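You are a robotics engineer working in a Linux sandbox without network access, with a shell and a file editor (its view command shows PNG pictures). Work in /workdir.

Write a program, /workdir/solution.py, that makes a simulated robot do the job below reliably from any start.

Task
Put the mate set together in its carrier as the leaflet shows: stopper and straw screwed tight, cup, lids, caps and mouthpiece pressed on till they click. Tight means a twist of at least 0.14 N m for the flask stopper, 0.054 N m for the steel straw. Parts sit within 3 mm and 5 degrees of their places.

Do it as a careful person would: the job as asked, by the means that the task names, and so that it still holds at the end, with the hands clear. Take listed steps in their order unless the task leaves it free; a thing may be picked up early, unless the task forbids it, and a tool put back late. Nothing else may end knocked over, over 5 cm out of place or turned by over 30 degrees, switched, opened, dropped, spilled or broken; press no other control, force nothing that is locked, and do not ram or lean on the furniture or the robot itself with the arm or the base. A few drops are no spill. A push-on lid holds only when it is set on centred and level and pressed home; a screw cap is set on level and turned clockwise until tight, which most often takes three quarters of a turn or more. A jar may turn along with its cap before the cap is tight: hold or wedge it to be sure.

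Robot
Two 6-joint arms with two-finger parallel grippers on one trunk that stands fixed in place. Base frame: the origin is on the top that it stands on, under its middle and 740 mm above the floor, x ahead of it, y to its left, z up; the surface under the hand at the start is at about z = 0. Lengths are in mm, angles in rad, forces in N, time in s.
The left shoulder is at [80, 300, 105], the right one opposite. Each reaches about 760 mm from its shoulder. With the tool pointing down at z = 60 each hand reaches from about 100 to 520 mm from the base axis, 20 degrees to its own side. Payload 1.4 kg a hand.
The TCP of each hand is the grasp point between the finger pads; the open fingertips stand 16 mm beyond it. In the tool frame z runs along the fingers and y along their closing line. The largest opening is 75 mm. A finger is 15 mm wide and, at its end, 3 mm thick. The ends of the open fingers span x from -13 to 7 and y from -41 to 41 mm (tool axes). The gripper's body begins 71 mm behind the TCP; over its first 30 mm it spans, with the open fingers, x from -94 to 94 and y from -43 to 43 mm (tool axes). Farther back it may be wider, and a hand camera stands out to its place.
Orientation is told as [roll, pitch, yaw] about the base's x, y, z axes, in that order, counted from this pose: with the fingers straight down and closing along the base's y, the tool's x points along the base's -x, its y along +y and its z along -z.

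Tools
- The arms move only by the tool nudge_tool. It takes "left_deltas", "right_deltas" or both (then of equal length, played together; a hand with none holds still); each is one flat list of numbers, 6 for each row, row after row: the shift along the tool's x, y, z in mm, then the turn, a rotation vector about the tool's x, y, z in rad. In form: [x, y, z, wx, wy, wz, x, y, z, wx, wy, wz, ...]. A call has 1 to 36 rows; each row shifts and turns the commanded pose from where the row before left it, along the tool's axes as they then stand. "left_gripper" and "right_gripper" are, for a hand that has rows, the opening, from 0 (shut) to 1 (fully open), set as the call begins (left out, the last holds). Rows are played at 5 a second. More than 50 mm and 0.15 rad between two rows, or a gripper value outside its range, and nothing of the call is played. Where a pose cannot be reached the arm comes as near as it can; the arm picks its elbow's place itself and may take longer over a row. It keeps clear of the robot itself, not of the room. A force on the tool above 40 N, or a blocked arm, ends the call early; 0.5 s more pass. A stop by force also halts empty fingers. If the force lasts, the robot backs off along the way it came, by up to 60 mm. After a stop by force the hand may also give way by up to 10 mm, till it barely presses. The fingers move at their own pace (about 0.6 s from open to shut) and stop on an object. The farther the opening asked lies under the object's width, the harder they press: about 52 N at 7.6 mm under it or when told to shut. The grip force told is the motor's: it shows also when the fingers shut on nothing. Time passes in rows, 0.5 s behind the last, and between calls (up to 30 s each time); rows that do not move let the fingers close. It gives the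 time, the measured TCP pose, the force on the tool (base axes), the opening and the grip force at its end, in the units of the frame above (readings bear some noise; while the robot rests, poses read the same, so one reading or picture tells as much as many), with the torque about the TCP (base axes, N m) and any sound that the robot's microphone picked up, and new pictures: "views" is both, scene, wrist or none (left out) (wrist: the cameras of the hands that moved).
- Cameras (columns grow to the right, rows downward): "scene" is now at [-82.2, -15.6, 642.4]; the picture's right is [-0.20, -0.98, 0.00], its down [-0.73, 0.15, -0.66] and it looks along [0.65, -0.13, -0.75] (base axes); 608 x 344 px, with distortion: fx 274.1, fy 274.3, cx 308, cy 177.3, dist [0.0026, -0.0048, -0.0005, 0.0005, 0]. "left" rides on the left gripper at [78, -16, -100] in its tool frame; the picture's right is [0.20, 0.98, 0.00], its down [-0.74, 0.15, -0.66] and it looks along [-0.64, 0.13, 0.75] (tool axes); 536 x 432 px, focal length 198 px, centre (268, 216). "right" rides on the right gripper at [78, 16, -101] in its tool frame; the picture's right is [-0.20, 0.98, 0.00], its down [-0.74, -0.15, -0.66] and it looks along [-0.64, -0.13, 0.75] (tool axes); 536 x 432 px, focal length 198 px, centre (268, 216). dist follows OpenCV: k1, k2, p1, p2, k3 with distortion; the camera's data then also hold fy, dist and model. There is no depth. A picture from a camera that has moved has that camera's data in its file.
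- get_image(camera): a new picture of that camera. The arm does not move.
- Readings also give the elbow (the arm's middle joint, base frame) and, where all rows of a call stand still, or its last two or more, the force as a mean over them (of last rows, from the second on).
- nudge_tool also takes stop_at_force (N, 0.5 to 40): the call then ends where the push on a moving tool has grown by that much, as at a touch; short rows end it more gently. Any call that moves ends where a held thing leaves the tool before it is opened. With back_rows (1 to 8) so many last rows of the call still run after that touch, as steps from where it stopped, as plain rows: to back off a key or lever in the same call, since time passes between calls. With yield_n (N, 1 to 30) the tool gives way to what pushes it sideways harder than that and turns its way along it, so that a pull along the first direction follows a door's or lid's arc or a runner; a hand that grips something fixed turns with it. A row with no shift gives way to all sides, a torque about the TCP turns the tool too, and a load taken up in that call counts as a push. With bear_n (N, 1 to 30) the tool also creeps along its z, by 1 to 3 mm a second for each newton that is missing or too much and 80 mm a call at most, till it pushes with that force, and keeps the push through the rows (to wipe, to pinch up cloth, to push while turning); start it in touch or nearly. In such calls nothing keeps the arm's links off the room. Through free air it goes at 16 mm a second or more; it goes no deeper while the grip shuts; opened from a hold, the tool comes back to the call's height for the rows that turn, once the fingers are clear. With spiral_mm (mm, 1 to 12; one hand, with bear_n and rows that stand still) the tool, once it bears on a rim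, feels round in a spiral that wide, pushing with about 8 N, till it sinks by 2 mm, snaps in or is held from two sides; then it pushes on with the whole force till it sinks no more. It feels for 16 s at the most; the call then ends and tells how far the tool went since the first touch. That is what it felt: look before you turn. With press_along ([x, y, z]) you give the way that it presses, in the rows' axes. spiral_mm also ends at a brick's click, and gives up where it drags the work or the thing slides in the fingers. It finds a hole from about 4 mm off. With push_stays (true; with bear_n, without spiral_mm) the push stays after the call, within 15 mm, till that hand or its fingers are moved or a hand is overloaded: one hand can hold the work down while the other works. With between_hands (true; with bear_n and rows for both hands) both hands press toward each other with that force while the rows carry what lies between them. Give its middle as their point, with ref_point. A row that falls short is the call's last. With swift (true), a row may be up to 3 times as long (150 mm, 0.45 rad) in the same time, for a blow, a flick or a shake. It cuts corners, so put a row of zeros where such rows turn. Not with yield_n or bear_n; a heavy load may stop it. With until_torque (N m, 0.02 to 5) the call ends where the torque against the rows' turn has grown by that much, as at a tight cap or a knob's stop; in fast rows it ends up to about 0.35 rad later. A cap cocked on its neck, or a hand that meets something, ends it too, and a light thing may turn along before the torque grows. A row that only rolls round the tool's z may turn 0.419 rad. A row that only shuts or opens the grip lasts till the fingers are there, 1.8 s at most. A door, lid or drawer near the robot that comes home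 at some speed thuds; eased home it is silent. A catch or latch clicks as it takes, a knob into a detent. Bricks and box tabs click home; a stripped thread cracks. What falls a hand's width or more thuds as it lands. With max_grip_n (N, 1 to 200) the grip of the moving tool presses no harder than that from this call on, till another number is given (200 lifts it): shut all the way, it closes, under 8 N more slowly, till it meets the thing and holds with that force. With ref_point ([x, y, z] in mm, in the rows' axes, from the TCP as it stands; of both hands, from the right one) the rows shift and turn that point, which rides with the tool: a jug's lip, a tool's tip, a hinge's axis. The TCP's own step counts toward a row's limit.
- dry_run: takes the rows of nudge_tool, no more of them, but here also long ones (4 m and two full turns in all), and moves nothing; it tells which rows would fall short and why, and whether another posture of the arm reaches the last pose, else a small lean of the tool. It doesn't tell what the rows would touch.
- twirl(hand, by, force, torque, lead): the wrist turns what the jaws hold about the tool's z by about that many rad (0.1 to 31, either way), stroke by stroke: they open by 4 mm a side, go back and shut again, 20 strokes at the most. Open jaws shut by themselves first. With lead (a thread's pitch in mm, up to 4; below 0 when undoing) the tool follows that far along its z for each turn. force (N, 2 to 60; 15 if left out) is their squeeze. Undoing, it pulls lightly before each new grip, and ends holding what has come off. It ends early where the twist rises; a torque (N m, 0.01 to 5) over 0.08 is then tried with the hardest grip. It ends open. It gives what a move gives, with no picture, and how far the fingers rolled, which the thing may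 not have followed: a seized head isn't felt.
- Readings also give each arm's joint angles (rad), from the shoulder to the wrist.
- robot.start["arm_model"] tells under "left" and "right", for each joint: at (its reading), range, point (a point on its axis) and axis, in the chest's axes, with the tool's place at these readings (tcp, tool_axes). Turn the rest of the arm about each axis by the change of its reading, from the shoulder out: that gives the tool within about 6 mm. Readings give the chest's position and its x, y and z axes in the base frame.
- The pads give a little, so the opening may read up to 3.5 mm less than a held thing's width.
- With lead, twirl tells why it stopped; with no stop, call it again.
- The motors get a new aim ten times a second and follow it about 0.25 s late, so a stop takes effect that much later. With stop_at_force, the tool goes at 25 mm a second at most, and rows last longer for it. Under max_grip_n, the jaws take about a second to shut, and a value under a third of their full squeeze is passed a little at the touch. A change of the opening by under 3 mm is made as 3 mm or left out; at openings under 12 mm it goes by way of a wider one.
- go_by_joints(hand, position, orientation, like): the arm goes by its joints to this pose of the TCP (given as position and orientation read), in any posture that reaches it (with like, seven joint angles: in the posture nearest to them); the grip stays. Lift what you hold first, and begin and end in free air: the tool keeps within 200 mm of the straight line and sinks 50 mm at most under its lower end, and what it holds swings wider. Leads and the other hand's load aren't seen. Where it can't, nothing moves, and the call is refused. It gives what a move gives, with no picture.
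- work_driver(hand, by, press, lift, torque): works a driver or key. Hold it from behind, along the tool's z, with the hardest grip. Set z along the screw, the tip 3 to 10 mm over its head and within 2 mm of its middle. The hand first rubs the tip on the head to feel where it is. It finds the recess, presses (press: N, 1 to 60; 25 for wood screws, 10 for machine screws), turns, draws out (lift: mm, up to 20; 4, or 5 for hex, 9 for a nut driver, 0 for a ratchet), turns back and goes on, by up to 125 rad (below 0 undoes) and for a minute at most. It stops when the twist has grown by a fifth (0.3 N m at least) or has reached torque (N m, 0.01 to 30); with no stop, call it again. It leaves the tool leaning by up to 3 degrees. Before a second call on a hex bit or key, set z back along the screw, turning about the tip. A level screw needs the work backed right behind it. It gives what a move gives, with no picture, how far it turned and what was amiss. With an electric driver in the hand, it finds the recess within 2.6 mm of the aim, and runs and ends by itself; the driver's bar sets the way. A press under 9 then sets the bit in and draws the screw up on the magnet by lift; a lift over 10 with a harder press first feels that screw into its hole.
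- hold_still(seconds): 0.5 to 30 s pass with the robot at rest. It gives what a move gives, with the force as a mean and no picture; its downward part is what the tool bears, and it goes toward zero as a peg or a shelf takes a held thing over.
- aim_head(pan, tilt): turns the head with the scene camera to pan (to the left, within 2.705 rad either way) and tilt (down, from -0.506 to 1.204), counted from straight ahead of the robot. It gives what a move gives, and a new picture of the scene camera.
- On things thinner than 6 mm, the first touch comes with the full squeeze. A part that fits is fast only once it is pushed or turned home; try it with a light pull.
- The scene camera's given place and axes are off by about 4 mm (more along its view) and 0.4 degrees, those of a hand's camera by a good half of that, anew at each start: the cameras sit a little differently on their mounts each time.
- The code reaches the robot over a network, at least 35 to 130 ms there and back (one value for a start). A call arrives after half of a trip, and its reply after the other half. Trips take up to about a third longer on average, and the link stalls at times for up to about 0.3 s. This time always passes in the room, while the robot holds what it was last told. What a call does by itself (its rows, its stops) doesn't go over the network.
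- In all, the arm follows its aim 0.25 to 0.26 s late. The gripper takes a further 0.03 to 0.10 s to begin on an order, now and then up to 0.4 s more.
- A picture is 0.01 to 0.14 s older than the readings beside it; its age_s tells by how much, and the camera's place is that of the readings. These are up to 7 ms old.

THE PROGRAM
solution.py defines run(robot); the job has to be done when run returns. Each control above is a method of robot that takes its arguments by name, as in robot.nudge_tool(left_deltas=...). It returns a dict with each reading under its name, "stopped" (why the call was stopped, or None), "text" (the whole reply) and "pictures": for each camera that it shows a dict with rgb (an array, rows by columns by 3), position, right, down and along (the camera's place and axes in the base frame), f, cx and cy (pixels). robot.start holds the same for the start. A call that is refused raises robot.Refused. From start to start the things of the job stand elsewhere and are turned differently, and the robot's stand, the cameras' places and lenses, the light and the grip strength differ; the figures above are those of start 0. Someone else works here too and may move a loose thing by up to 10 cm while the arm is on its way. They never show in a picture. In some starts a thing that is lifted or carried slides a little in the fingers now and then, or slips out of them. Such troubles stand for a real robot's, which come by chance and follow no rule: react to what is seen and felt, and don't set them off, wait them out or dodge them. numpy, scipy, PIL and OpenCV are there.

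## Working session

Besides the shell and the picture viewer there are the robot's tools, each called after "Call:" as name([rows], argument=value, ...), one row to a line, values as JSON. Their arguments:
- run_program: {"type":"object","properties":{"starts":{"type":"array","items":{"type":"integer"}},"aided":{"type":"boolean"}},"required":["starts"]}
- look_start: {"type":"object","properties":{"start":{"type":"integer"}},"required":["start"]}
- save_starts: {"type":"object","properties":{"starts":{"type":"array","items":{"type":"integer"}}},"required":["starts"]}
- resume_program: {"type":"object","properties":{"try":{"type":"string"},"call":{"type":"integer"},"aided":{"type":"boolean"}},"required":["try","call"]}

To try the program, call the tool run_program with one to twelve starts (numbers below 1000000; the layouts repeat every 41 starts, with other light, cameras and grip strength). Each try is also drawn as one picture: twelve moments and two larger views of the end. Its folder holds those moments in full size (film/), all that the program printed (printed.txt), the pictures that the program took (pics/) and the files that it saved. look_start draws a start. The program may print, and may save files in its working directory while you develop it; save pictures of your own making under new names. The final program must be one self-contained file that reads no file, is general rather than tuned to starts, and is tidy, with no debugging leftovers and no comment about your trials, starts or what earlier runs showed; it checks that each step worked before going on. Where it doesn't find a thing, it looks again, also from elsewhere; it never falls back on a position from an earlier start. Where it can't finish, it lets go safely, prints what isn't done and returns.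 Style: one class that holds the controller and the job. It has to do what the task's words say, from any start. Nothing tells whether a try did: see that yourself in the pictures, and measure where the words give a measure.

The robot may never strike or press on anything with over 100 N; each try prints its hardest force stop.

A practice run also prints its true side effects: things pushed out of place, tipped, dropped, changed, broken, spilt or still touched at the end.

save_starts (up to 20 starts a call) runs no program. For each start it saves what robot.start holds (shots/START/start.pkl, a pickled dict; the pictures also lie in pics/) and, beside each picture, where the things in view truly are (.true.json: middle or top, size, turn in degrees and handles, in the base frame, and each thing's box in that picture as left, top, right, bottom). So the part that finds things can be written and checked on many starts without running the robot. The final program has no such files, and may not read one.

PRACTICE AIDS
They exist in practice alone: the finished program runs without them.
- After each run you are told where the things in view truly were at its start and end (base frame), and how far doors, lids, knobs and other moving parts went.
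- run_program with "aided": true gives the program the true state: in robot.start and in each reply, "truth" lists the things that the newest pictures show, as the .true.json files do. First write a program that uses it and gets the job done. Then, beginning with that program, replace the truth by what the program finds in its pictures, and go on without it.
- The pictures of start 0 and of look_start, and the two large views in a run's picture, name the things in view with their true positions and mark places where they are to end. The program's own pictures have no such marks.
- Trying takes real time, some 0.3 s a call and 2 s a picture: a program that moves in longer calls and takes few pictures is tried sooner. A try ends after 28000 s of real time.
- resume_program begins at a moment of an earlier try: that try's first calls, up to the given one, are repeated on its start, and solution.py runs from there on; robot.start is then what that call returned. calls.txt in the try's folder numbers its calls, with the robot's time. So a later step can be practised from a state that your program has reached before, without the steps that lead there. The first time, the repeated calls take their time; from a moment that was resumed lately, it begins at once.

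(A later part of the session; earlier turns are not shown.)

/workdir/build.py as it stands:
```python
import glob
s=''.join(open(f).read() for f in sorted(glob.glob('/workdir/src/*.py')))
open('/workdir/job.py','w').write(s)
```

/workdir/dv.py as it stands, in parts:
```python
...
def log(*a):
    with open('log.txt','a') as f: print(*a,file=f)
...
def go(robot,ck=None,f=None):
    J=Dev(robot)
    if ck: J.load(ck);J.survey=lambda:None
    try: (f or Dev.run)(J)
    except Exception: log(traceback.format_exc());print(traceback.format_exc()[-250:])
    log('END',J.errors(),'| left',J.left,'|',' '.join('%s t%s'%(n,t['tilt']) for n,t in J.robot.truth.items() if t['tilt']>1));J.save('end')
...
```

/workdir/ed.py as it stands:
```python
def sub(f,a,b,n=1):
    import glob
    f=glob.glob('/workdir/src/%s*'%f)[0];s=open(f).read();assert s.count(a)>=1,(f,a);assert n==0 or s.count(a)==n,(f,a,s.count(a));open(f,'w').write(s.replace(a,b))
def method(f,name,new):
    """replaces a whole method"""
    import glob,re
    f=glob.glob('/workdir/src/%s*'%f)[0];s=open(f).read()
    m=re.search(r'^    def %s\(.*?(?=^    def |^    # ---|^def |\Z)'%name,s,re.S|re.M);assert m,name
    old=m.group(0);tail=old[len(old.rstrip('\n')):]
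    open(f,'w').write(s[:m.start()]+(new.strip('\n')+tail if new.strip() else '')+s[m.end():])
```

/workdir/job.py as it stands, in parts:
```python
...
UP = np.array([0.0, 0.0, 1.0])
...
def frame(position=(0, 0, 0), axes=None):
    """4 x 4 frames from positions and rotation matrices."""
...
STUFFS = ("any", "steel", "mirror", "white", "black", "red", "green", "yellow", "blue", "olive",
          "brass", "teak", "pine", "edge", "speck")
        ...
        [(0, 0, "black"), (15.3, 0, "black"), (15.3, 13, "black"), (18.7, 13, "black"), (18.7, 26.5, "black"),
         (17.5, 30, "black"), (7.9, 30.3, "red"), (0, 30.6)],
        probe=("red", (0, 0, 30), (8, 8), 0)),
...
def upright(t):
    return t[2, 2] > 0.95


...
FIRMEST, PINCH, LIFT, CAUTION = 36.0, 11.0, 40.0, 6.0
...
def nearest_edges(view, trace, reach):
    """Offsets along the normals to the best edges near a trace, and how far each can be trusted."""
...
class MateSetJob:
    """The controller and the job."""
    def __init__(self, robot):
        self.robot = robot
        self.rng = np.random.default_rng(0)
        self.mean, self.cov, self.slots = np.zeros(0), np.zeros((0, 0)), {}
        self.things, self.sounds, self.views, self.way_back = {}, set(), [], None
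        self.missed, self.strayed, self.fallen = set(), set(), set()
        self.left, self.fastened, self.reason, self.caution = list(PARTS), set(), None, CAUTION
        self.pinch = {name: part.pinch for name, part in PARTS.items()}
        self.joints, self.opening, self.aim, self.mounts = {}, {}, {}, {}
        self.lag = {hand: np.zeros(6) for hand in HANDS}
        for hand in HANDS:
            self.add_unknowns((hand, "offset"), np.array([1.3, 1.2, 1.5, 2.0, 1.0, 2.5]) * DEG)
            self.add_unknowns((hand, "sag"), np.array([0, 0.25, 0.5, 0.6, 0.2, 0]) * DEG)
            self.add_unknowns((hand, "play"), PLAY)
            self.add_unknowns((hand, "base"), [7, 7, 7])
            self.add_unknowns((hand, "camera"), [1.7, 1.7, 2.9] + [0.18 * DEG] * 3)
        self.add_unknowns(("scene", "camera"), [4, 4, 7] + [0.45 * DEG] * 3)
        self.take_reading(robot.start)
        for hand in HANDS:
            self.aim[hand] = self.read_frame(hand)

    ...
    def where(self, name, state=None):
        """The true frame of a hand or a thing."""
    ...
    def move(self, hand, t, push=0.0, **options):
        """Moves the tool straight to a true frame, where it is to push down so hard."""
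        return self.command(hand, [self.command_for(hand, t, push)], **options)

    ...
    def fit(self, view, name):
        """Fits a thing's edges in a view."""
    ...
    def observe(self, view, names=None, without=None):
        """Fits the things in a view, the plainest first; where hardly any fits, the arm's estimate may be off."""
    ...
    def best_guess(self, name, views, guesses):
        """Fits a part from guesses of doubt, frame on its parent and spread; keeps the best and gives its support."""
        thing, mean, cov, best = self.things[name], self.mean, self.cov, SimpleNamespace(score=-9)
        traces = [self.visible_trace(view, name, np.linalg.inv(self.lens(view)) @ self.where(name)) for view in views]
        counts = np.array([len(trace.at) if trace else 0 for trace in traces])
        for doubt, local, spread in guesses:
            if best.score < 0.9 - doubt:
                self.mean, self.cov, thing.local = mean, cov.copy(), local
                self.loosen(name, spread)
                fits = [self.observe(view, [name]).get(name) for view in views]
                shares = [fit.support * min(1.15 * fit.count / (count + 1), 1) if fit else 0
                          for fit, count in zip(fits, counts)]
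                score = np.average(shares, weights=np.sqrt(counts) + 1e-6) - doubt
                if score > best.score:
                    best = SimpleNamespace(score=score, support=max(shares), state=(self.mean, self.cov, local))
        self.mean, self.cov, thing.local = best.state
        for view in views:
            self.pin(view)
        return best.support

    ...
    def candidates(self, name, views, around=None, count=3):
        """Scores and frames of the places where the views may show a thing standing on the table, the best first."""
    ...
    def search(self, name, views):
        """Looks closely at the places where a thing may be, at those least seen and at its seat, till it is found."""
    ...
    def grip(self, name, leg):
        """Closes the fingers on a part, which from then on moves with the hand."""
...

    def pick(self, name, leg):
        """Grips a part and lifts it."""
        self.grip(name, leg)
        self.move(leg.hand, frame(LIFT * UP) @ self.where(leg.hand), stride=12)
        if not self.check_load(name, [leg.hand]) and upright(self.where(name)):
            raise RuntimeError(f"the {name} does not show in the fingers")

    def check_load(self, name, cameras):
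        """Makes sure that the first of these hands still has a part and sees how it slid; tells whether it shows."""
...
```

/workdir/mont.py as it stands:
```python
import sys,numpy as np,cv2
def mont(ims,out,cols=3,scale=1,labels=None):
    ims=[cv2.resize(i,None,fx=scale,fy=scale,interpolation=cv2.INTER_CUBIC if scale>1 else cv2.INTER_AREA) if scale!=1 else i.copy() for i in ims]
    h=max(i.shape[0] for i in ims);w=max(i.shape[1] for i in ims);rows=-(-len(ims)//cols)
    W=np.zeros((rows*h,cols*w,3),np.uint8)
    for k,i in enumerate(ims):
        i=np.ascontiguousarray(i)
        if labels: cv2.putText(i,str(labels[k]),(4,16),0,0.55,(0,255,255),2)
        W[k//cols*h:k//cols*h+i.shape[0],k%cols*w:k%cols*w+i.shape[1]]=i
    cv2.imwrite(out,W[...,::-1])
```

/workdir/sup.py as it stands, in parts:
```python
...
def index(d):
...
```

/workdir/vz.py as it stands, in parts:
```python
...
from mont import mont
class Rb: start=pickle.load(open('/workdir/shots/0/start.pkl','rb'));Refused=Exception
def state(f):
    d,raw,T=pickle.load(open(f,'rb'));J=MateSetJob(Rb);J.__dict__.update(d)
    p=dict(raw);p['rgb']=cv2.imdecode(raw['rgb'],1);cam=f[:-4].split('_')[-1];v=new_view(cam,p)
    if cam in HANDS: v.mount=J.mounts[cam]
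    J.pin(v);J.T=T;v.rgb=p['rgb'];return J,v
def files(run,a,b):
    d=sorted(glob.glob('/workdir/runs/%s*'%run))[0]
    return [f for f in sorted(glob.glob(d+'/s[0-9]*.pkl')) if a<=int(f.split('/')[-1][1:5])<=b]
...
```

```bash
cd /workdir && cat > /tmp/s2.py <<'E'
import sys; sys.path.insert(0,'/workdir')
from vz import *
ims=[]
for f in files('054',410,416)[::2]+files('054',402,402):
    J,v=state(f);F=J.fit(v,'stopper');tr=F.trace
    c=tr.at.mean(0);k=7;M=np.array([[k,0,250-k*c[0]],[0,k,230-k*c[1]]])
    im=cv2.warpAffine(v.rgb,M,(500,500),flags=cv2.INTER_CUBIC)
    o,t=nearest_edges(v,tr,2)
    for p,a,n,oo in zip(tr.at,F.agreeing,tr.normal,o):
        cv2.circle(im,tuple((M@[*p,1]).round().astype(int).tolist()),2,(0,255,0) if a>.5 else (255,0,0),-1)
        cv2.line(im,tuple((M@[*p,1]).round().astype(int).tolist()),tuple((M@[*(p+oo*n),1]).round().astype(int).tolist()),(0,255,255))
    r=(tr.stuffs==STUFFS.index('red')).any(1);print(o[r].round(1),t[r].round(2),tr.pardon[r][:3].ravel())
    ims.append(im[::-1,::-1].copy())
mont(ims,'v/a.png',3,1)
E
python /tmp/s2.py
```

```text
[ 0.  -0.1 -0.4 -0.3 -0.6 -0.8 -0.6 -0.4 -0.4 -0.1  1.8  1.6  1.4  1.5  1.7 -1.   1.9  2.   1.3  1.2  1.5] [0.13 0.16 0.22 0.27 0.31 0.3  0.31 0.28 0.23 0.13 0.29 0.34 0.34 0.34 0.34 0.21 0.34 0.34 0.34 0.34 0.31] [0.6 0.6 0.6 0.6 0.6 0.6]
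[-0.9 -0.8 -2.2 -2.2 -2.2  1.4 -2.2 -0.7 -1.1 -0.8  0.8  1.9  2.1  2.1  2.2  2.2 -0.4 -0.3  2.1  2.   2.2] [0.12 0.1  0.   0.   0.   0.12 0.   0.08 0.1  0.11 0.24 0.34 0.34 0.35 0.34 0.34 0.18 0.16 0.34 0.33 0.28] [0.6 0.6 0.6 0.6 0.6 0.6]
[ 0.2 -0.3 -0.8 -1.  -0.9 -0.9 -1.  -1.1 -1.  -0.2  0.7  1.2  1.   1.   1.3  1.4  1.1  1.3  1.4  1.3  1.4] [0.42 0.48 0.57 0.58 0.58 0.58 0.58 0.58 0.56 0.53 0.56 0.57 0.57 0.57 0.56 0.56 0.57 0.57 0.57 0.56 0.54] [0.6 0.6 0.6 0.6 0.6 0.6]
```

View /workdir/v/a.png

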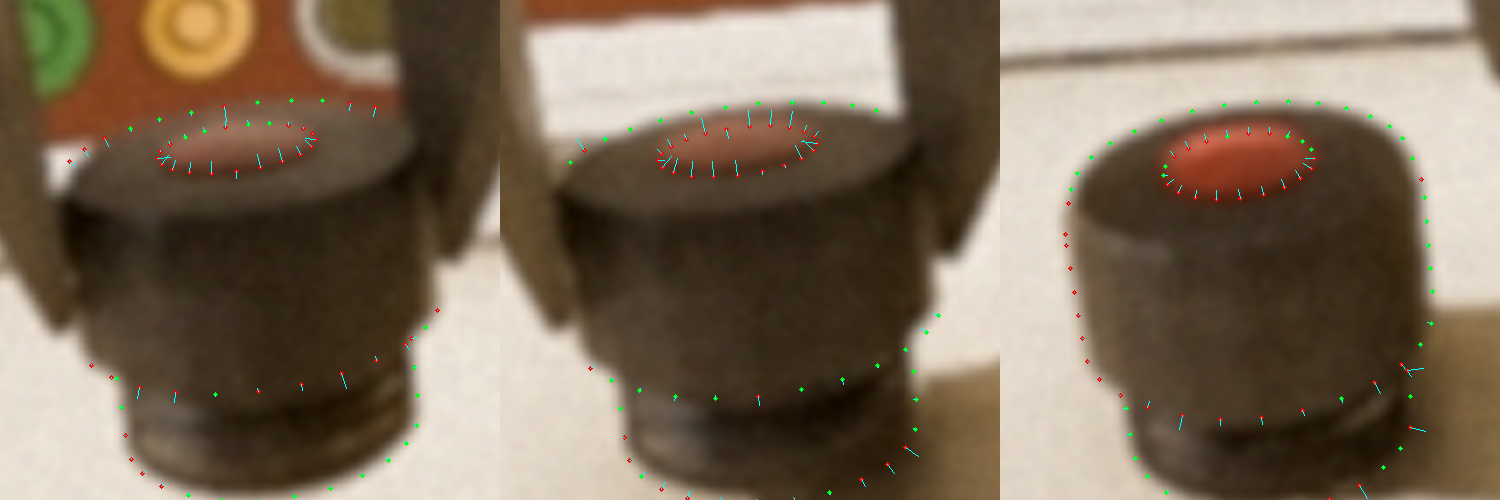

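```bash
cd /workdir && cp src/20_shapes.py /tmp/20.py && for v in '(7.4, 30.4, "red"), (0, 30.6)' '(7, 30.6, "red"), (0, 30.6)' '(6.5, 30.6, "red"), (0, 30.6)' '(0, 30)'; do sed "s/(7.9, 30.3, \"red\"), (0, 30.6)/$v/" /tmp/20.py > src/20_shapes.py; python build.py; echo "$v"; python sup.py eval v3 stopper; done; cp /tmp/20.py src/20_shapes.py; python build.py; ls *.py | tr '\n' ' '
```

```text
(7.4, 30.4, "red"), (0, 30.6)
stopper     own n 98 cnt  62 sup [0.5  0.53 0.66 0.83 0.91] <.55:  4 | false [0.28 0.37 0.59] >.5: 1
stopper     oth n 38 cnt  53 sup [0.63 0.64 0.69 0.81 0.88] <.55:  0 | false [0.43 0.68 0.94] >.5: 10
(7, 30.6, "red"), (0, 30.6)
stopper     own n 98 cnt  61 sup [0.55 0.58 0.69 0.81 0.88] <.55:  1 | false [0.28 0.36 0.54] >.5: 3
stopper     oth n 38 cnt  52 sup [0.64 0.65 0.68 0.8  0.88] <.55:  0 | false [0.43 0.69 0.91] >.5: 11
(6.5, 30.6, "red"), (0, 30.6)
stopper     own n 98 cnt  60 sup [0.52 0.56 0.61 0.74 0.81] <.55:  2 | false [0.29 0.37 0.54] >.5: 3
stopper     oth n 38 cnt  52 sup [0.62 0.67 0.71 0.78 0.88] <.55:  0 | false [0.42 0.65 0.78] >.5: 10
(0, 30)
stopper     own n 98 cnt  41 sup [0.63 0.69 0.75 0.88 0.94] <.55:  0 | false [0.33 0.45 0.67] >.5: 3
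stopper     oth n 38 cnt  47 sup [0.69 0.74 0.76 0.83 0.9 ] <.55:  0 | false [0.49 0.7  0.91] >.5: 18
ba.py ba2.py ba_prep.py build.py carfit.py closeup.py cmpv.py dev.py devjob.py dv.py ed.py errfit.py errfit2.py exp_433.py exp_drop.py exp_full.py exp_upto.py fall.py final_046.py fingerfit.py fs.py hues.py idt.py job.py job_prestyle.py kin.py lay.py mock.py mont.py msum.py ov.py replay.py rp.py shapefit.py solution.py st1.py st2.py st3.py st4.py sup.py supv.py t1.py t10.py t11.py t12.py t13.py t14.py t15.py t16.py t17.py t18.py t19.py t2.py t20.py t3.py t4.py t4h.py t5.py t6.py t7.py t8.py t9.py tab.py tab2.py tw.py vis.py vs.py vz.py wrap.py 
```

```bash
cd /workdir; head -c 1500 vs.py; echo ----; head -c 1500 fs.py; echo ----; head -c 1500 idt.py
```

```text
import sys,glob,cv2
from mont import mont
d=sorted(glob.glob('runs/%s*'%sys.argv[1]))[0];a,b=int(sys.argv[2]),int(sys.argv[3]);cols=int(sys.argv[4]) if len(sys.argv)>4 else 3;sc=float(sys.argv[5]) if len(sys.argv)>5 else 1
F=[f for f in sorted(glob.glob(d+'/o[0-9]*.jpg')) if a<=int(f.split('/o')[-1].split('_')[0])<=b]
mont([cv2.imread(f)[...,::-1] for f in F],'v/a.png',cols,sc,[f.split('/o')[-1][:-4] for f in F])
for l in open(d+'/fits.txt'):
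    if a<=int(l.split()[0])<=b: print(l.strip()[:330])
----
import glob,re,collections,sys
C=collections.Counter();N=collections.Counter();ex=[]
for f in glob.glob('runs/0[34]*/fits.txt'):
    for l in open(f):
        n,cam,*rest=l.rstrip('\n').split(' ',2)
        F=re.findall(r' ?([a-z ]+):(\d+)/([\d.]+)/([\d.]+)(!?)',rest[0] if rest else '')
        for k,(name,c,s,u,bad) in enumerate(F):
            c,s,u=int(c),float(s),float(u)
            if bad: continue
            b=('<25' if c<25 else '<50' if c<50 else '>=50');N[b]+=1
            if u>3:
                C[b,name.strip()]+=1
                later=[(int(x[1]),float(x[2])) for x in F[k+1:]]
                m=sum(a*b for a,b in later)/max(sum(a for a,b in later),1)
                if later and m<.5: ex.append((f.split('/')[1],n,cam,name,c,s,u,round(m,2),len(later)))
print(N);print(sorted(C.items()));print(len(ex))
for e in ex[:25]: print(e)
----
"""idt.py: replays every identify of the logged runs offline"""
from vz import *
import re
def cases(pattern):
    for d in sorted(glob.glob('/workdir/runs/%s*'%pattern)):
        if not os.path.exists(d+'/log.txt'): continue
        for l in open(d+'/log.txt'):
            m=re.match(r' *(\d+) identify (.*) (\d) views',l)
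            if m and int(m[3]): yield d,int(m[1]),m[2],int(m[3])
def scene(d,n,k):
    fs=[f for f in sorted(glob.glob(d+'/s[0-9]*.pkl')) if int(f.split('/')[-1][1:5])<=n and 'scene' not in f][-k:];V=[]
    for f in fs:
        J,v=state(f);J.observe(v);V.append(v)
    return J,V
if __name__=='__main__':
    for d,n,name,k in cases(sys.argv[1]):
        if len(sys.argv)>2 and name not in sys.argv[2:]: continue
        J,V=scene(d,n,k);T=J.T[name];t0=time.process_time();ev=[]
        E=J.evidence
        def evidence(nm,vs,t): e=E(nm,vs,t);ev.append((round(e),round(np.arccos(t[2,2].clip(-1,1))/DEG),round(bearing_of(t[:3,2])/DEG),round(np.linalg.norm(to_world(t,[0,0,SHAPES[name].height/2])[:2]-T['centre'][:2]))));return e
        J.evidence=evidence;J.identify(name,V,np.r_[np.array(T['centre'][:2])+J.rng.normal(size=2)*15,60])
        print(d[-8:],n,name,k,'t%s'%T['tilt'],sorted(ev,reverse=True)[:3],'%.0fs'%(time.process_time()-t0))
```

```bash
cd /workdir; cat t10.py; cat > /tmp/f1.py <<'E'
"""finder margins for some parts at the end of the survey"""
import sys,os; os.environ['OMP_NUM_THREADS']='1'; sys.path.insert(0,'/workdir')
from vz import *
from multiprocessing import Pool
cv2.setNumThreads(1)
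NAMES=['stopper','holder','steel cup','filter']
def one(d):
    n=int(re.search(r'CK survey call (\d+)',open(d+'/log.txt').read())[1]);V=[]
    fs=[f for f in sorted(glob.glob(d+'/s[0-9]*.pkl')) if int(f.split('/')[-1][1:5])<=min(n,45) and int(f.split('/')[-1][1:5])>0][:12]
    for f in fs:
        J,v=state(f);J.observe(v);V.append(v)
    out=[]
    for name in NAMES:
        T=np.array(J.T[name]['centre'][:2]);c=[(s,np.linalg.norm(t[:2,3]-T)) for s,t in J.candidates(name,V,count=5)]
        out.append((max([s for s,e in c if e<15],default=0),max([s for s,e in c if e>40],default=0)))
    return out
R=np.array(Pool(2).map(one,[d for r in('045','052','054') for d in sorted(glob.glob('/workdir/runs/%s_*'%r))]))
for k,n in enumerate(NAMES): print(n,'true',np.percentile(R[:,k,0],[0,10,25,50]).round(2),'false',np.percentile(R[:,k,1],[50,90,100]).round(2),'margin',np.sort(R[:,k,0]-R[:,k,1])[:4].round(2))
E
cat src_final3_bak/*.py > job.py; time python /tmp/f1.py
sed -i 's/(7.9, 30.3, "red"), (0, 30.6)/(7, 30.6, "red"), (0, 30.6)/' src/20_shapes.py; python build.py; python /tmp/f1.py
```

```text
"""detection test on the survey views of runs: t10.py name RUN..."""
from vz import *
def survey(run):
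    d=glob.glob('/workdir/runs/%s'%run)[0];n=min(int(f.split('_')[-1][:-4]) for f in glob.glob(d+'/ck_*.pkl'))
    J=ck(run,n);V=[state(f)[1] for f in files(run+'[/]'*0,1,n)];return J,V
def truth(J,n): t=J.T[n];return frame(t['centre'][:2]+[0],spin(2,t['yaw']*DEG))
if __name__=='__main__':
  name=sys.argv[1]
  for run in sys.argv[2:]:
    J,V=survey(run);J.things.pop(name,None);T=truth(J,name);t0=time.time()
    c=J.candidates(name,V)
    for v in V: v.free=J.unexplained(v,name)
    votes=[(round(float(s),2),int(np.linalg.norm((t-T)[:2,3]))) for s,t in J.likely_places(name,V,None,40)]
    k=[i for i,x in enumerate(votes) if x[1]<12]
    print(run,len(V),T[:2,3],' '.join('%.2f/%.0f'%(s,np.linalg.norm((t-T)[:2,3])) for s,t in c),'| vote rank',k[:1],[votes[i] for i in k[:1]],'top',votes[0],'| true edge %.2f'%J.best_shift(name,V,T,1.0,.9)[0],'%.1fs'%(time.time()-t0),flush=True)
stopper true [0.62 0.99 1.31 1.56] false [0.22 0.31 0.7 ] margin [0.32 0.49 0.79 0.79]
holder true [1.   1.17 1.26 1.31] false [0.15 0.24 0.29] margin [0.76 0.87 0.94 0.95]
steel cup true [0.64 0.72 0.75 0.88] false [0.32 0.37 0.39] margin [0.3  0.34 0.36 0.37]
filter true [0.98 1.04 1.14 1.2 ] false [0.54 0.61 0.7 ] margin [0.44 0.46 0.48 0.53]
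stopper true [0.68 1.04 1.34 1.54] false [0.24 0.34 0.67] margin [0.38 0.55 0.81 0.82]
holder true [1.   1.17 1.27 1.31] false [0.14 0.24 0.29] margin [0.76 0.88 0.94 0.96]
steel cup true [0.65 0.74 0.78 0.89] false [0.32 0.38 0.4 ] margin [0.33 0.36 0.38 0.39]
filter true [0.98 1.05 1.15 1.21] false [0.54 0.61 0.7 ] margin [0.45 0.46 0.48 0.53]
real	1m11.040s
user	2m14.454s
sys	0m0.745s
```

```bash
cd /workdir && python - <<'E'
from ed import *
method('60','pick','''    def pick(self, name, leg):
        """Grips a part and lifts it; if it hardly shows in the fingers, their opening is trusted at the third grip."""
        self.grip(name, leg)
        self.move(leg.hand, frame(LIFT * UP) @ self.where(leg.hand), stride=12)
        if not self.check_load(name, [leg.hand]) and upright(self.where(name)) and self.unshown.count(name) < 2:
            self.unshown.append(name)
            raise RuntimeError(f"the {name} does not show in the fingers")
''')
sub('30','self.missed, self.strayed, self.fallen = set(), set(), set()','self.missed, self.strayed, self.fallen, self.unshown = set(), set(), set(), []')
sub('50','''        thing, mean, cov, best = self.things[name], self.mean, self.cov, SimpleNamespace(score=-9)
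''','''        thing, mean, cov, missed, best = self.things[name], self.mean, self.cov, self.missed, SimpleNamespace(score=-9)
''')
sub('50','self.mean, self.cov, thing.local = mean, cov.copy(), local','self.mean, self.cov, self.missed, thing.local = mean, cov.copy(), set(missed), local')
sub('50','''                    best = SimpleNamespace(score=score, support=max(shares), state=(self.mean, self.cov, local))
        self.mean, self.cov, thing.local = best.state''','''                    state = self.mean, self.cov, self.missed, local
                    best = SimpleNamespace(score=score, support=max(shares), state=state)
        self.mean, self.cov, self.missed, thing.local = best.state''')
E
python build.py && diff <(cat src_final3_bak/*.py) job.py; awk 'length>120' job.py | wc -l; python mock.py smoke | cut -c1-120 | tail -2; python mock.py 3 | cut -c1-150 | tail -3
cat > exp_618.py <<'E'
import sys,os
os.environ['OMP_NUM_THREADS']='1'
sys.path.insert(0,'/workdir')
from dv import *
_fit=MateSetJob.fit
def fit(s,view,name):
    F=_fit(s,view,name)
    if F and name in('stopper','green lid','mate cup') and s.things[name].parent==view.camera:
        F.support*=0.5;F.good=False
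    return F
MateSetJob.fit=fit
def run(robot): go(robot)
E
cp exp_618.py solution.py
```

```text
425c425
<          (17.5, 30, "black"), (7.9, 30, "red"), (7.9, 30.6, "red"), (0, 30.6)],
---
>          (17.5, 30, "black"), (7, 30.6, "red"), (0, 30.6)],
655c655
<             "black": ramp(value, 0.55, 0.35) * ramp(depth * value, 0.2, 0.12),
---
>             "black": ramp(value, 0.55, 0.35) * ramp(depth * value, 0.27, 0.15),
818c818
<         self.missed, self.strayed, self.fallen = set(), set(), set()
---
>         self.missed, self.strayed, self.fallen, self.unshown = set(), set(), set(), []
1349c1349
<         thing, mean, cov, best = self.things[name], self.mean, self.cov, SimpleNamespace(score=-9)
---
>         thing, mean, cov, missed, best = self.things[name], self.mean, self.cov, self.missed, SimpleNamespace(score=-9)
1354c1354
<                 self.mean, self.cov, thing.local = mean, cov.copy(), local
---
>                 self.mean, self.cov, self.missed, thing.local = mean, cov.copy(), set(missed), local
1361,1362c1361,1363
<                     best = SimpleNamespace(score=score, support=max(shares), state=(self.mean, self.cov, local))
<         self.mean, self.cov, thing.local = best.state
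---
>                     state = self.mean, self.cov, self.missed, local
>                     best = SimpleNamespace(score=score, support=max(shares), state=state)
>         self.mean, self.cov, self.missed, thing.local = best.state
2023c2024
<         """Grips a part and lifts it."""
---
>         """Grips a part and lifts it; if it hardly shows in the fingers, their opening is trusted at the third grip."""
2026c2027,2028
<         if not self.check_load(name, [leg.hand]) and upright(self.where(name)):
---
>         if not self.check_load(name, [leg.hand]) and upright(self.where(name)) and self.unshown.count(name) < 2:
>             self.unshown.append(name)
0
    12 identify flask 1 views [(66, 0, 0), (25, 90, 16), (0, 90, -71)]  

3 The mate set is put together.
    sti:R5/13 yti:L2/11 ffl:L6/14 ffi:R3/13 mcu:L3/14 sst:R4/13 (r2.0) sst:R6/13 (l1.6h) yli:R4/13 gli:L2/10 scu:L6/8 mmo:R4/13 yca:R2/14 gca:R4/13 27
```

Call:
run_program(starts=[618,624], aided=true)

```text
start 618: the program ran to its end; ended at 2385 s after 1095 calls; force stops 0; side effects: none; picture: runs/055_start618/film.png
truly, at the start (base frame, mm): mate carrier middle [198.0, 5.0, 37.0], turned -101.0 degrees; red flask middle [377.0, 179.0, 93.0], turned -144.0 degrees; yerba tin middle [476.0, 186.0, 50.0], turned 151.0 degrees; sugar tin middle [607.0, -330.0, 39.0], turned -83.0 degrees; wooden mate cup middle [354.0, -86.0, 44.0], turned -97.0 degrees; straw filter middle [461.0, -186.0, 26.0], turned -174.0 degrees; flask stopper middle [469.0, -135.0, 16.0], turned -109.0 degrees; steel flask cup middle [373.0, 413.0, 27.0], turned 161.0 degrees; green pouring lid middle [547.0, 366.0, 21.0], turned 98.0 degrees; green spout cap middle [371.0, 97.0, 9.0], turned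 152.0 degrees; yellow pouring lid middle [551.0, -508.0, 21.0], turned -58.0 degrees; yellow spout cap middle [421.0, -437.0, 9.0], turned 142.0 degrees; steel straw middle [361.0, -218.0, 72.0], turned -67.0 degrees; blue mouthpiece middle [380.0, -264.0, 42.0], turned -67.0 degrees; straw holder middle [361.0, -218.0, 20.0], turned 23.0 degrees; leaflet middle [663.0, 26.0, 133.0], turned -85.0 degrees
truly, at the end (base frame, mm): mate carrier middle [198.0, 5.0, 37.0], turned -101.0 degrees; red flask middle [222.0, 127.0, 107.0], turned -170.0 degrees; yerba tin middle [207.0, 50.0, 64.0], turned 175.0 degrees; sugar tin middle [194.0, -19.0, 53.0], turned -16.0 degrees; wooden mate cup middle [180.0, -86.0, 58.0], turned -73.0 degrees; straw filter middle [169.0, -139.0, 40.0], turned -103.0 degrees; steel flask cup middle [222.0, 127.0, 198.0], turned 93.0 degrees; green pouring lid middle [207.0, 50.0, 128.0], turned 6.0 degrees; green spout cap middle [207.0, 50.0, 145.0], turned 167.0 degrees; yellow pouring lid middle [194.0, -19.0, 106.0], turned 17.0 degrees; yellow spout cap middle [194.0, -19.0, 123.0], turned -133.0 degrees; steel straw middle [169.0, -139.0, 122.0], turned -8.0 degrees; blue mouthpiece middle [169.0, -139.0, 185.0], turned -18.0 degrees
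Setback: the mate cup does not show in the fingers.
Setback: the mate cup does not show in the fingers.
Setback: the stopper does not show in the fingers.
Setback: the stopper does not show in the fingers.
Setback: the green lid does not show in the fingers.
Setback: the green lid does not show in the fingers.
The mate set is put together.

start 624: the program ran to its end; ended at 2809 s after 1130 calls; force stops 0; side effects: none; picture: runs/055_start624/film.png
truly, at the start (base frame, mm): mate carrier middle [279.0, -69.0, 37.0], turned 4.0 degrees; red flask middle [533.0, 65.0, 93.0], turned -115.0 degrees; yerba tin middle [408.0, 236.0, 50.0], turned -62.0 degrees; wooden mate cup middle [636.0, -511.0, 44.0], turned 38.0 degrees; straw filter middle [263.0, -274.0, 26.0], turned -156.0 degrees; flask stopper middle [371.0, -259.0, 16.0], turned -10.0 degrees; steel flask cup middle [311.0, 64.0, 27.0], turned -27.0 degrees; green pouring lid middle [196.0, 320.0, 21.0], turned 100.0 degrees; green spout cap middle [593.0, 181.0, 9.0], turned 29.0 degrees; yellow pouring lid middle [160.0, -226.0, 21.0], turned -145.0 degrees; yellow spout cap middle [393.0, -321.0, 9.0], turned -71.0 degrees; steel straw middle [365.0, -495.0, 72.0], turned -91.0 degrees; blue mouthpiece middle [364.0, -545.0, 42.0], turned -91.0 degrees; leaflet middle [615.0, -228.0, 133.0], turned -90.0 degrees; straw holder middle [365.0, -495.0, 20.0], turned -1.0 degrees
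truly, at the end (base frame, mm): 
Setback: the right hand was stopped on its way.
Setback: the left hand was stopped on its way.
Setback: a thing was moved.
Setback: the flask slipped out of the fingers.
Setback: the left hand was stopped short of its place.
Setback: the left hand was stopped short of its place.
Setback: the fingers missed the filter.
Setback: the mate cup does not show in the fingers.
Setback: the mate cup is not where it was.
Setback: the mate cup is not where it was.
Setback: the fingers missed the filter.
Setback: the fingers missed the filter.
Setback: the fingers missed the filter.
Setback: the mate cup does not show in the fingers.
Setback: no way to bring the filter to its place.
Setback: no way to bring the filter to its place.
Setback: the fingers missed the filter.
Not done: filter, straw, stopper, yellow lid, green lid, steel cup, mouthpiece, yellow cap, green cap (the fingers missed the filter).
```

```bash
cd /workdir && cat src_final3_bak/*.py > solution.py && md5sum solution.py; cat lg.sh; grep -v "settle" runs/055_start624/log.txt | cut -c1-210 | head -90
```

```text
2ba4266ce925783a88b42289c9cf0c05  solution.py
#!/bin/bash
# lg.sh RUN [from] [to]
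grep -v -e settle -e "{'stops so far': [0-9]*}" /workdir/runs/$1/log.txt | awk -v a=${2:-0} -v b=${3:-99999} '{n=($1=="CK")?last:$1+0; if($1!="CK" && n>0) last=n; if(last>=a && last<=b) print}' | sed 's/^ *//' | cut -c1-${W:-170}
25 SEARCH filter filter yaw -156 z 0 tilt 0 xy [263.0, -274.0]
    31 found filter 
survey 
CK survey call 31 90s wait 68 cpu 22 t 101 rss 322
    31 plan right merit 13.1 [ 261.78 -275.56   56.01    0.93    0.3 ] [421.77 -55.75  70.03  -0.01   0.3 ] carrier 0.1s
    31 plan right merit 10.7 [ 629.58 -510.6    54.94    0.25    1.  ] [226.91 171.28  54.94   1.23   1.  ] None 1.4s
    31 plan right merit 11.9 [ 362.32 -489.76   92.98   -0.56    0.5 ] [421.31 -59.53 142.87   0.79   0.5 ] filter 0.1s
    31 plan right merit 13.4 [ 367.34 -258.45   33.15    0.13    0.5 ] [152.54 -82.58 218.37   1.17   0.5 ] flask 0.1s
    31 plan right merit 4.2 [ 159.57 -225.57   27.24   -0.17    0.1 ] [302.23 -66.45 112.66   0.77   0.1 ] sugar tin 1.7s
    31 plan left merit 12.0 [193.44 321.09  27.24   0.96   0.1 ] [439.04  90.53  27.25  -0.5    0.1 ] None 1.4s
    31 plan left merit 8.3 [305.85  69.85  43.08  -0.75   0.6 ] [153.1  -71.7  214.1   -1.33   0.6 ] flask 0.1s
    31 plan right merit 11.4 [ 362.28 -539.18   50.7    -0.67    0.5 ] [420.64 -58.72 193.67   0.59   0.5 ] straw 0.1s
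    31 plan right merit 13.6 [ 390.63 -318.7    21.29   -0.06    0.3 ] [300.68 -67.94 135.73   0.77   0.3 ] yellow lid 0.1s
    31 plan left merit 11.5 [586.14 185.94  19.87  -0.21   0.6 ] [236.07 -66.14 156.2   -2.14   0.6 ] green lid 0.1s
31 ASSEMBLE sugar tin
    32 plan right merit 14.0 [ 251.19 -425.76   70.51   -0.58    0.3 ] [300.73 -67.94  84.53   0.77   0.3 ] carrier 0.1s
    46 picked F[ 0.  1. -2.] T[-0.05 -0.02 -0.02] op 43.3 g 29 sugar tin yaw 34 z 34 tilt 1 xy [250.0, -427.0] pinch [ 0.1  0.1 58.1]
    47 !! stopped in row 15 (right hand): the held thing left the tool; the commanded pose is now the measured one
48 SETBACK sugar tin : the right hand was stopped on its way | yellow lid:50 sugar tin:91 | missed set()
    49 relocated sugar tin by 0 sugar tin yaw 83 z -7 tilt 90 xy [180.0, -282.0] [ 270.49 -290.2 ]
CK recover call 51 130s wait 101 cpu 30 t 143 rss 322
51 ASSEMBLE sugar tin
    53 relocated yellow lid by 50 yellow lid yaw -168 z 0 tilt 0 xy [156.0, -176.0] [ 158.44 -175.61]
56 SEARCH sugar tin sugar tin yaw 83 z -7 tilt 90 xy [180.0, -282.0]
    62 relocated sugar tin by 51 sugar tin yaw 83 z -7 tilt 90 xy [180.0, -282.0] [ 219.7  -285.94]
    62 identify sugar tin 3 views [(139, 90, 174), (46, 90, -6), (31, 90, 177)]  sugar tin yaw 83 z -7 tilt 90 xy [180.0, -282.0]
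    62 found sugar tin filter:11
    62 plan right merit 9.1 [ 200.88 -283.85   32.13    6.17   -0.4 ] [140.98  89.59  32.13   5.89  -0.4 ] None 2.1s
    76 picked F[ 0.  1. -2.] T[-0.05 -0.04 -0.02] op 43.3 g 30 sugar tin yaw 83 z 28 tilt 90 xy [180.0, -284.0] pinch [ 0.7 -0.1 23.4]
    82 sugar tin lined up 1 cams off [-132.3  158.2   14.1] lean 90.7 true [-180.  161.] dz -16.0 tilt 91
    86 sugar tin lowered F[-1. -0.  2.] T[0.05 0.04 0.01] op 43.3 g 29 off [-133.3  160.4    7.6] lean 89.9 true [-181.  163.] dz -22.0 tilt 90
    86 sugar tin delivered off [-133.3  160.4    7.6] lean 89.9 true [-181.  163.] dz -22.0 tilt 90
96 SEARCH sugar tin sugar tin yaw 67 z -7 tilt 90 xy [122.0, 96.0]
    103 relocated sugar tin by 0 sugar tin yaw 67 z -7 tilt 90 xy [122.0, 96.0] [157.22  83.34]
    103 identify sugar tin 3 views [(159, 90, 157), (159, 90, 157), (46, 90, -22)]  sugar tin yaw 67 z -7 tilt 90 xy [122.0, 96.0]
    103 found sugar tin filter:27
    103 plan left merit 5.8 [ 97.04 108.6   31.65   5.89   0.5 ] [262.83 188.81  65.94   1.26  -1.  ] None 0.4s
    120 picked F[ 0. -1. -2.] T[-0.02  0.04 -0.05] op 43.3 g 29 sugar tin yaw 67 z 27 tilt 89 xy [121.0, 100.0] pinch [ 1.6  0.2 61. ]
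    126 sugar tin lined up 1 cams off [-21.9 249.4  -6.4] lean 1.1 true [-42. 245.] dz -5.0 tilt 1
    131 sugar tin lowered F[ 1. -1.  1.] T[-0.13 -0.05  0.02] op 43.3 g 29 off [-23.2 248.5 -16.9] lean 0.6 true [-42. 244.] dz -14.0 tilt 0
    131 sugar tin delivered off [-23.2 248.5 -16.9] lean 0.6 true [-42. 244.] dz -14.0 tilt 0
    137 plan left merit 14.0 [256.59 180.07  69.23  -0.54   0.3 ] [302.12 -62.23  84.64  -0.98   0.3 ] carrier 0.1s
    153 picked F[-0. -0. -3.] T[-0.02  0.    0.03] op 42.9 g 29 sugar tin yaw 138 z 36 tilt 1 xy [259.0, 176.0] pinch [ 0.2  0.2 57.8]
    154 !! stopped in row 5 (left hand): the held thing left the tool; the commanded pose is now the measured one
155 SETBACK sugar tin : the left hand was stopped on its way | filter:28 sugar tin:118 | missed {'filter'}
    156 relocated sugar tin by 0 sugar tin yaw -170 z -9 tilt 90 xy [284.0, 136.0] [286.78 254.4 ]
CK recover call 157 362s wait 304 cpu 60 t 380 rss 367
157 ASSEMBLE sugar tin
162 SEARCH sugar tin sugar tin yaw -170 z -9 tilt 90 xy [284.0, 136.0]
    168 relocated sugar tin by 79 sugar tin yaw -170 z -9 tilt 90 xy [284.0, 136.0] [276.9  176.45]
    168 identify sugar tin 3 views [(135, 90, -80), (15, 90, -84), (-33, 90, 99)]  sugar tin yaw -170 z -9 tilt 90 xy [284.0, 136.0]
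    168 found sugar tin filter:28
    168 plan right merit 9.0 [288.17 114.21  32.51   1.75   0.3 ] [183.45 140.04  32.51   1.18   0.3 ] None 2.5s
    173 relocated filter by 90 filter yaw -136 z -3 tilt 86 xy [247.0, -294.0] [ 354.71 -272.39]
173 SETBACK sugar tin : a thing was moved | filter:110 | missed {'filter'}
CK recover call 175 415s wait 347 cpu 70 t 444 rss 367
175 ASSEMBLE yerba tin
    177 relocated filter by 40 filter yaw -136 z -3 tilt 86 xy [247.0, -294.0] [ 351.76 -312.67]
    177 plan left merit 13.8 [403.92 240.18  87.51  -0.17   0.3 ] [232.37 -68.03 101.67  -1.13   0.3 ] carrier 0.1s
    195 picked F[-0.  0. -2.] T[ 0.   -0.04 -0.05] op 53.2 g 29 yerba tin yaw -62 z 36 tilt 1 xy [407.0, 236.0] pinch [-0.  -0.2 77.6]
    207 yerba tin lined up 2 cams off [-0.2  0.3 25.2] lean 0.2 true [ 0. -1.] dz 25.0 tilt 0
    213 yerba tin lowered F[-0. -0.  1.] T[-0.02  0.07 -0.03] op 53.2 g 29 off [ 0.  -0.1  0.1] lean 0.2 true [ 0. -1.] dz 0.0 tilt 0
    214 yerba tin delivered off [ 0.2 -0.1 -0.2] lean 0.1 true [ 0. -1.] dz 0.0 tilt 0
    218 yerba tin DONE off [ 0.2  0.  -0.4] lean 0.1 true [ 0. -1.] dz 0.0 tilt 0
CK yerba tin call 218 510s wait 435 cpu 77 t 535 rss 367
218 ASSEMBLE flask
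    219 plan left merit 13.6 [527.    72.76 135.39  -0.45   0.7 ] [153.78 -70.43 149.66  -1.32   0.7 ] carrier 0.2s
    234 !! stopped in row 6 (left hand): the held thing left the tool; the commanded pose is now the measured one
    236 LOST flask flask yaw -103 z 0 tilt 1 xy [521.0, 72.0]
236 SETBACK flask : the flask slipped out of the fingers | flask:13 filter:126 | missed set()
    237 relocated flask by 0 flask yaw -103 z 0 tilt 1 xy [521.0, 72.0] [534.83  68.69]
CK recover call 239 545s wait 468 cpu 78 t 579 rss 367
239 ASSEMBLE flask
243 SEARCH flask flask yaw -102 z 0 tilt 0 xy [520.0, 75.0]
    249 relocated flask by 0 flask yaw -102 z 0 tilt 0 xy [520.0, 75.0] [520.8  78.4]
    249 identify flask 3 views [(183, 0, 0), (-52, 90, -49), (-69, 90, 15)]  flask yaw -102 z 0 tilt 0 xy [520.0, 75.0]
    249 found flask filter:126
    249 plan left merit 13.6 [514.41  81.47 135.41  -0.45   0.7 ] [153.69 -70.49 149.66  -1.32   0.7 ] carrier 0.2s
    267 picked F[-2.  2. -4.] T[ 0.   -0.02 -0.01] op 57.4 g 59 flask yaw -102 z 40 tilt 0 xy [519.0, 76.0] pinch [  0.5  -0.4 126.3]
    292 flask lined up 2 cams off [-0.3  0.2 25.7] lean 0.1 true [ 0. -2.] dz 26.0 tilt 0
    298 flask lowered F[1. 0. 0.] T[ 0.06  0.06 -0.01] op 57.4 g 59 off [-0.1 -0.6  1. ] lean 0.6 true [ 0. -1.] dz 0.0 tilt 0
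    299 flask delivered off [ 0.4 -0.1 -0. ] lean 0.4 true [ 0. -1.] dz 0.0 tilt 0
    303 flask DONE off [ 0.3 -0.3 -0.6] lean 0.6 true [ 0. -2.] dz 0.0 tilt 0
CK flask call 303 693s wait 602 cpu 94 t 718 rss 367
303 ASSEMBLE sugar tin
    305 plan left merit 9.0 [287.07 121.32  31.96  -1.39   0.4 ] [233.   133.67  32.13   0.39   0.4 ] None 2.4s
    324 picked F[-1.  1. -2.] T[-0.05 -0.02 -0.03] op 43.3 g 29 sugar tin yaw -169 z 26 tilt 91 xy [282.0, 136.0] pinch [ 0.4 -0.3 59.6]
    329 sugar tin lined up 1 cams off [-106.9  188.7   13.5] lean 90.2 true [-86. 193.] dz -16.0 tilt 90
    332 sugar tin lowered F[-1.  2.  2.] T[-0.03 -0.03  0.01] op 43.3 g 28 off [-107.3  189.1    6.8] lean 90.2 true [-86. 193.] dz -23.0 tilt 90
    332 sugar tin delivered off [-107.3  189.1    6.8] lean 90.2 true [-86. 193.] dz -23.0 tilt 90
```

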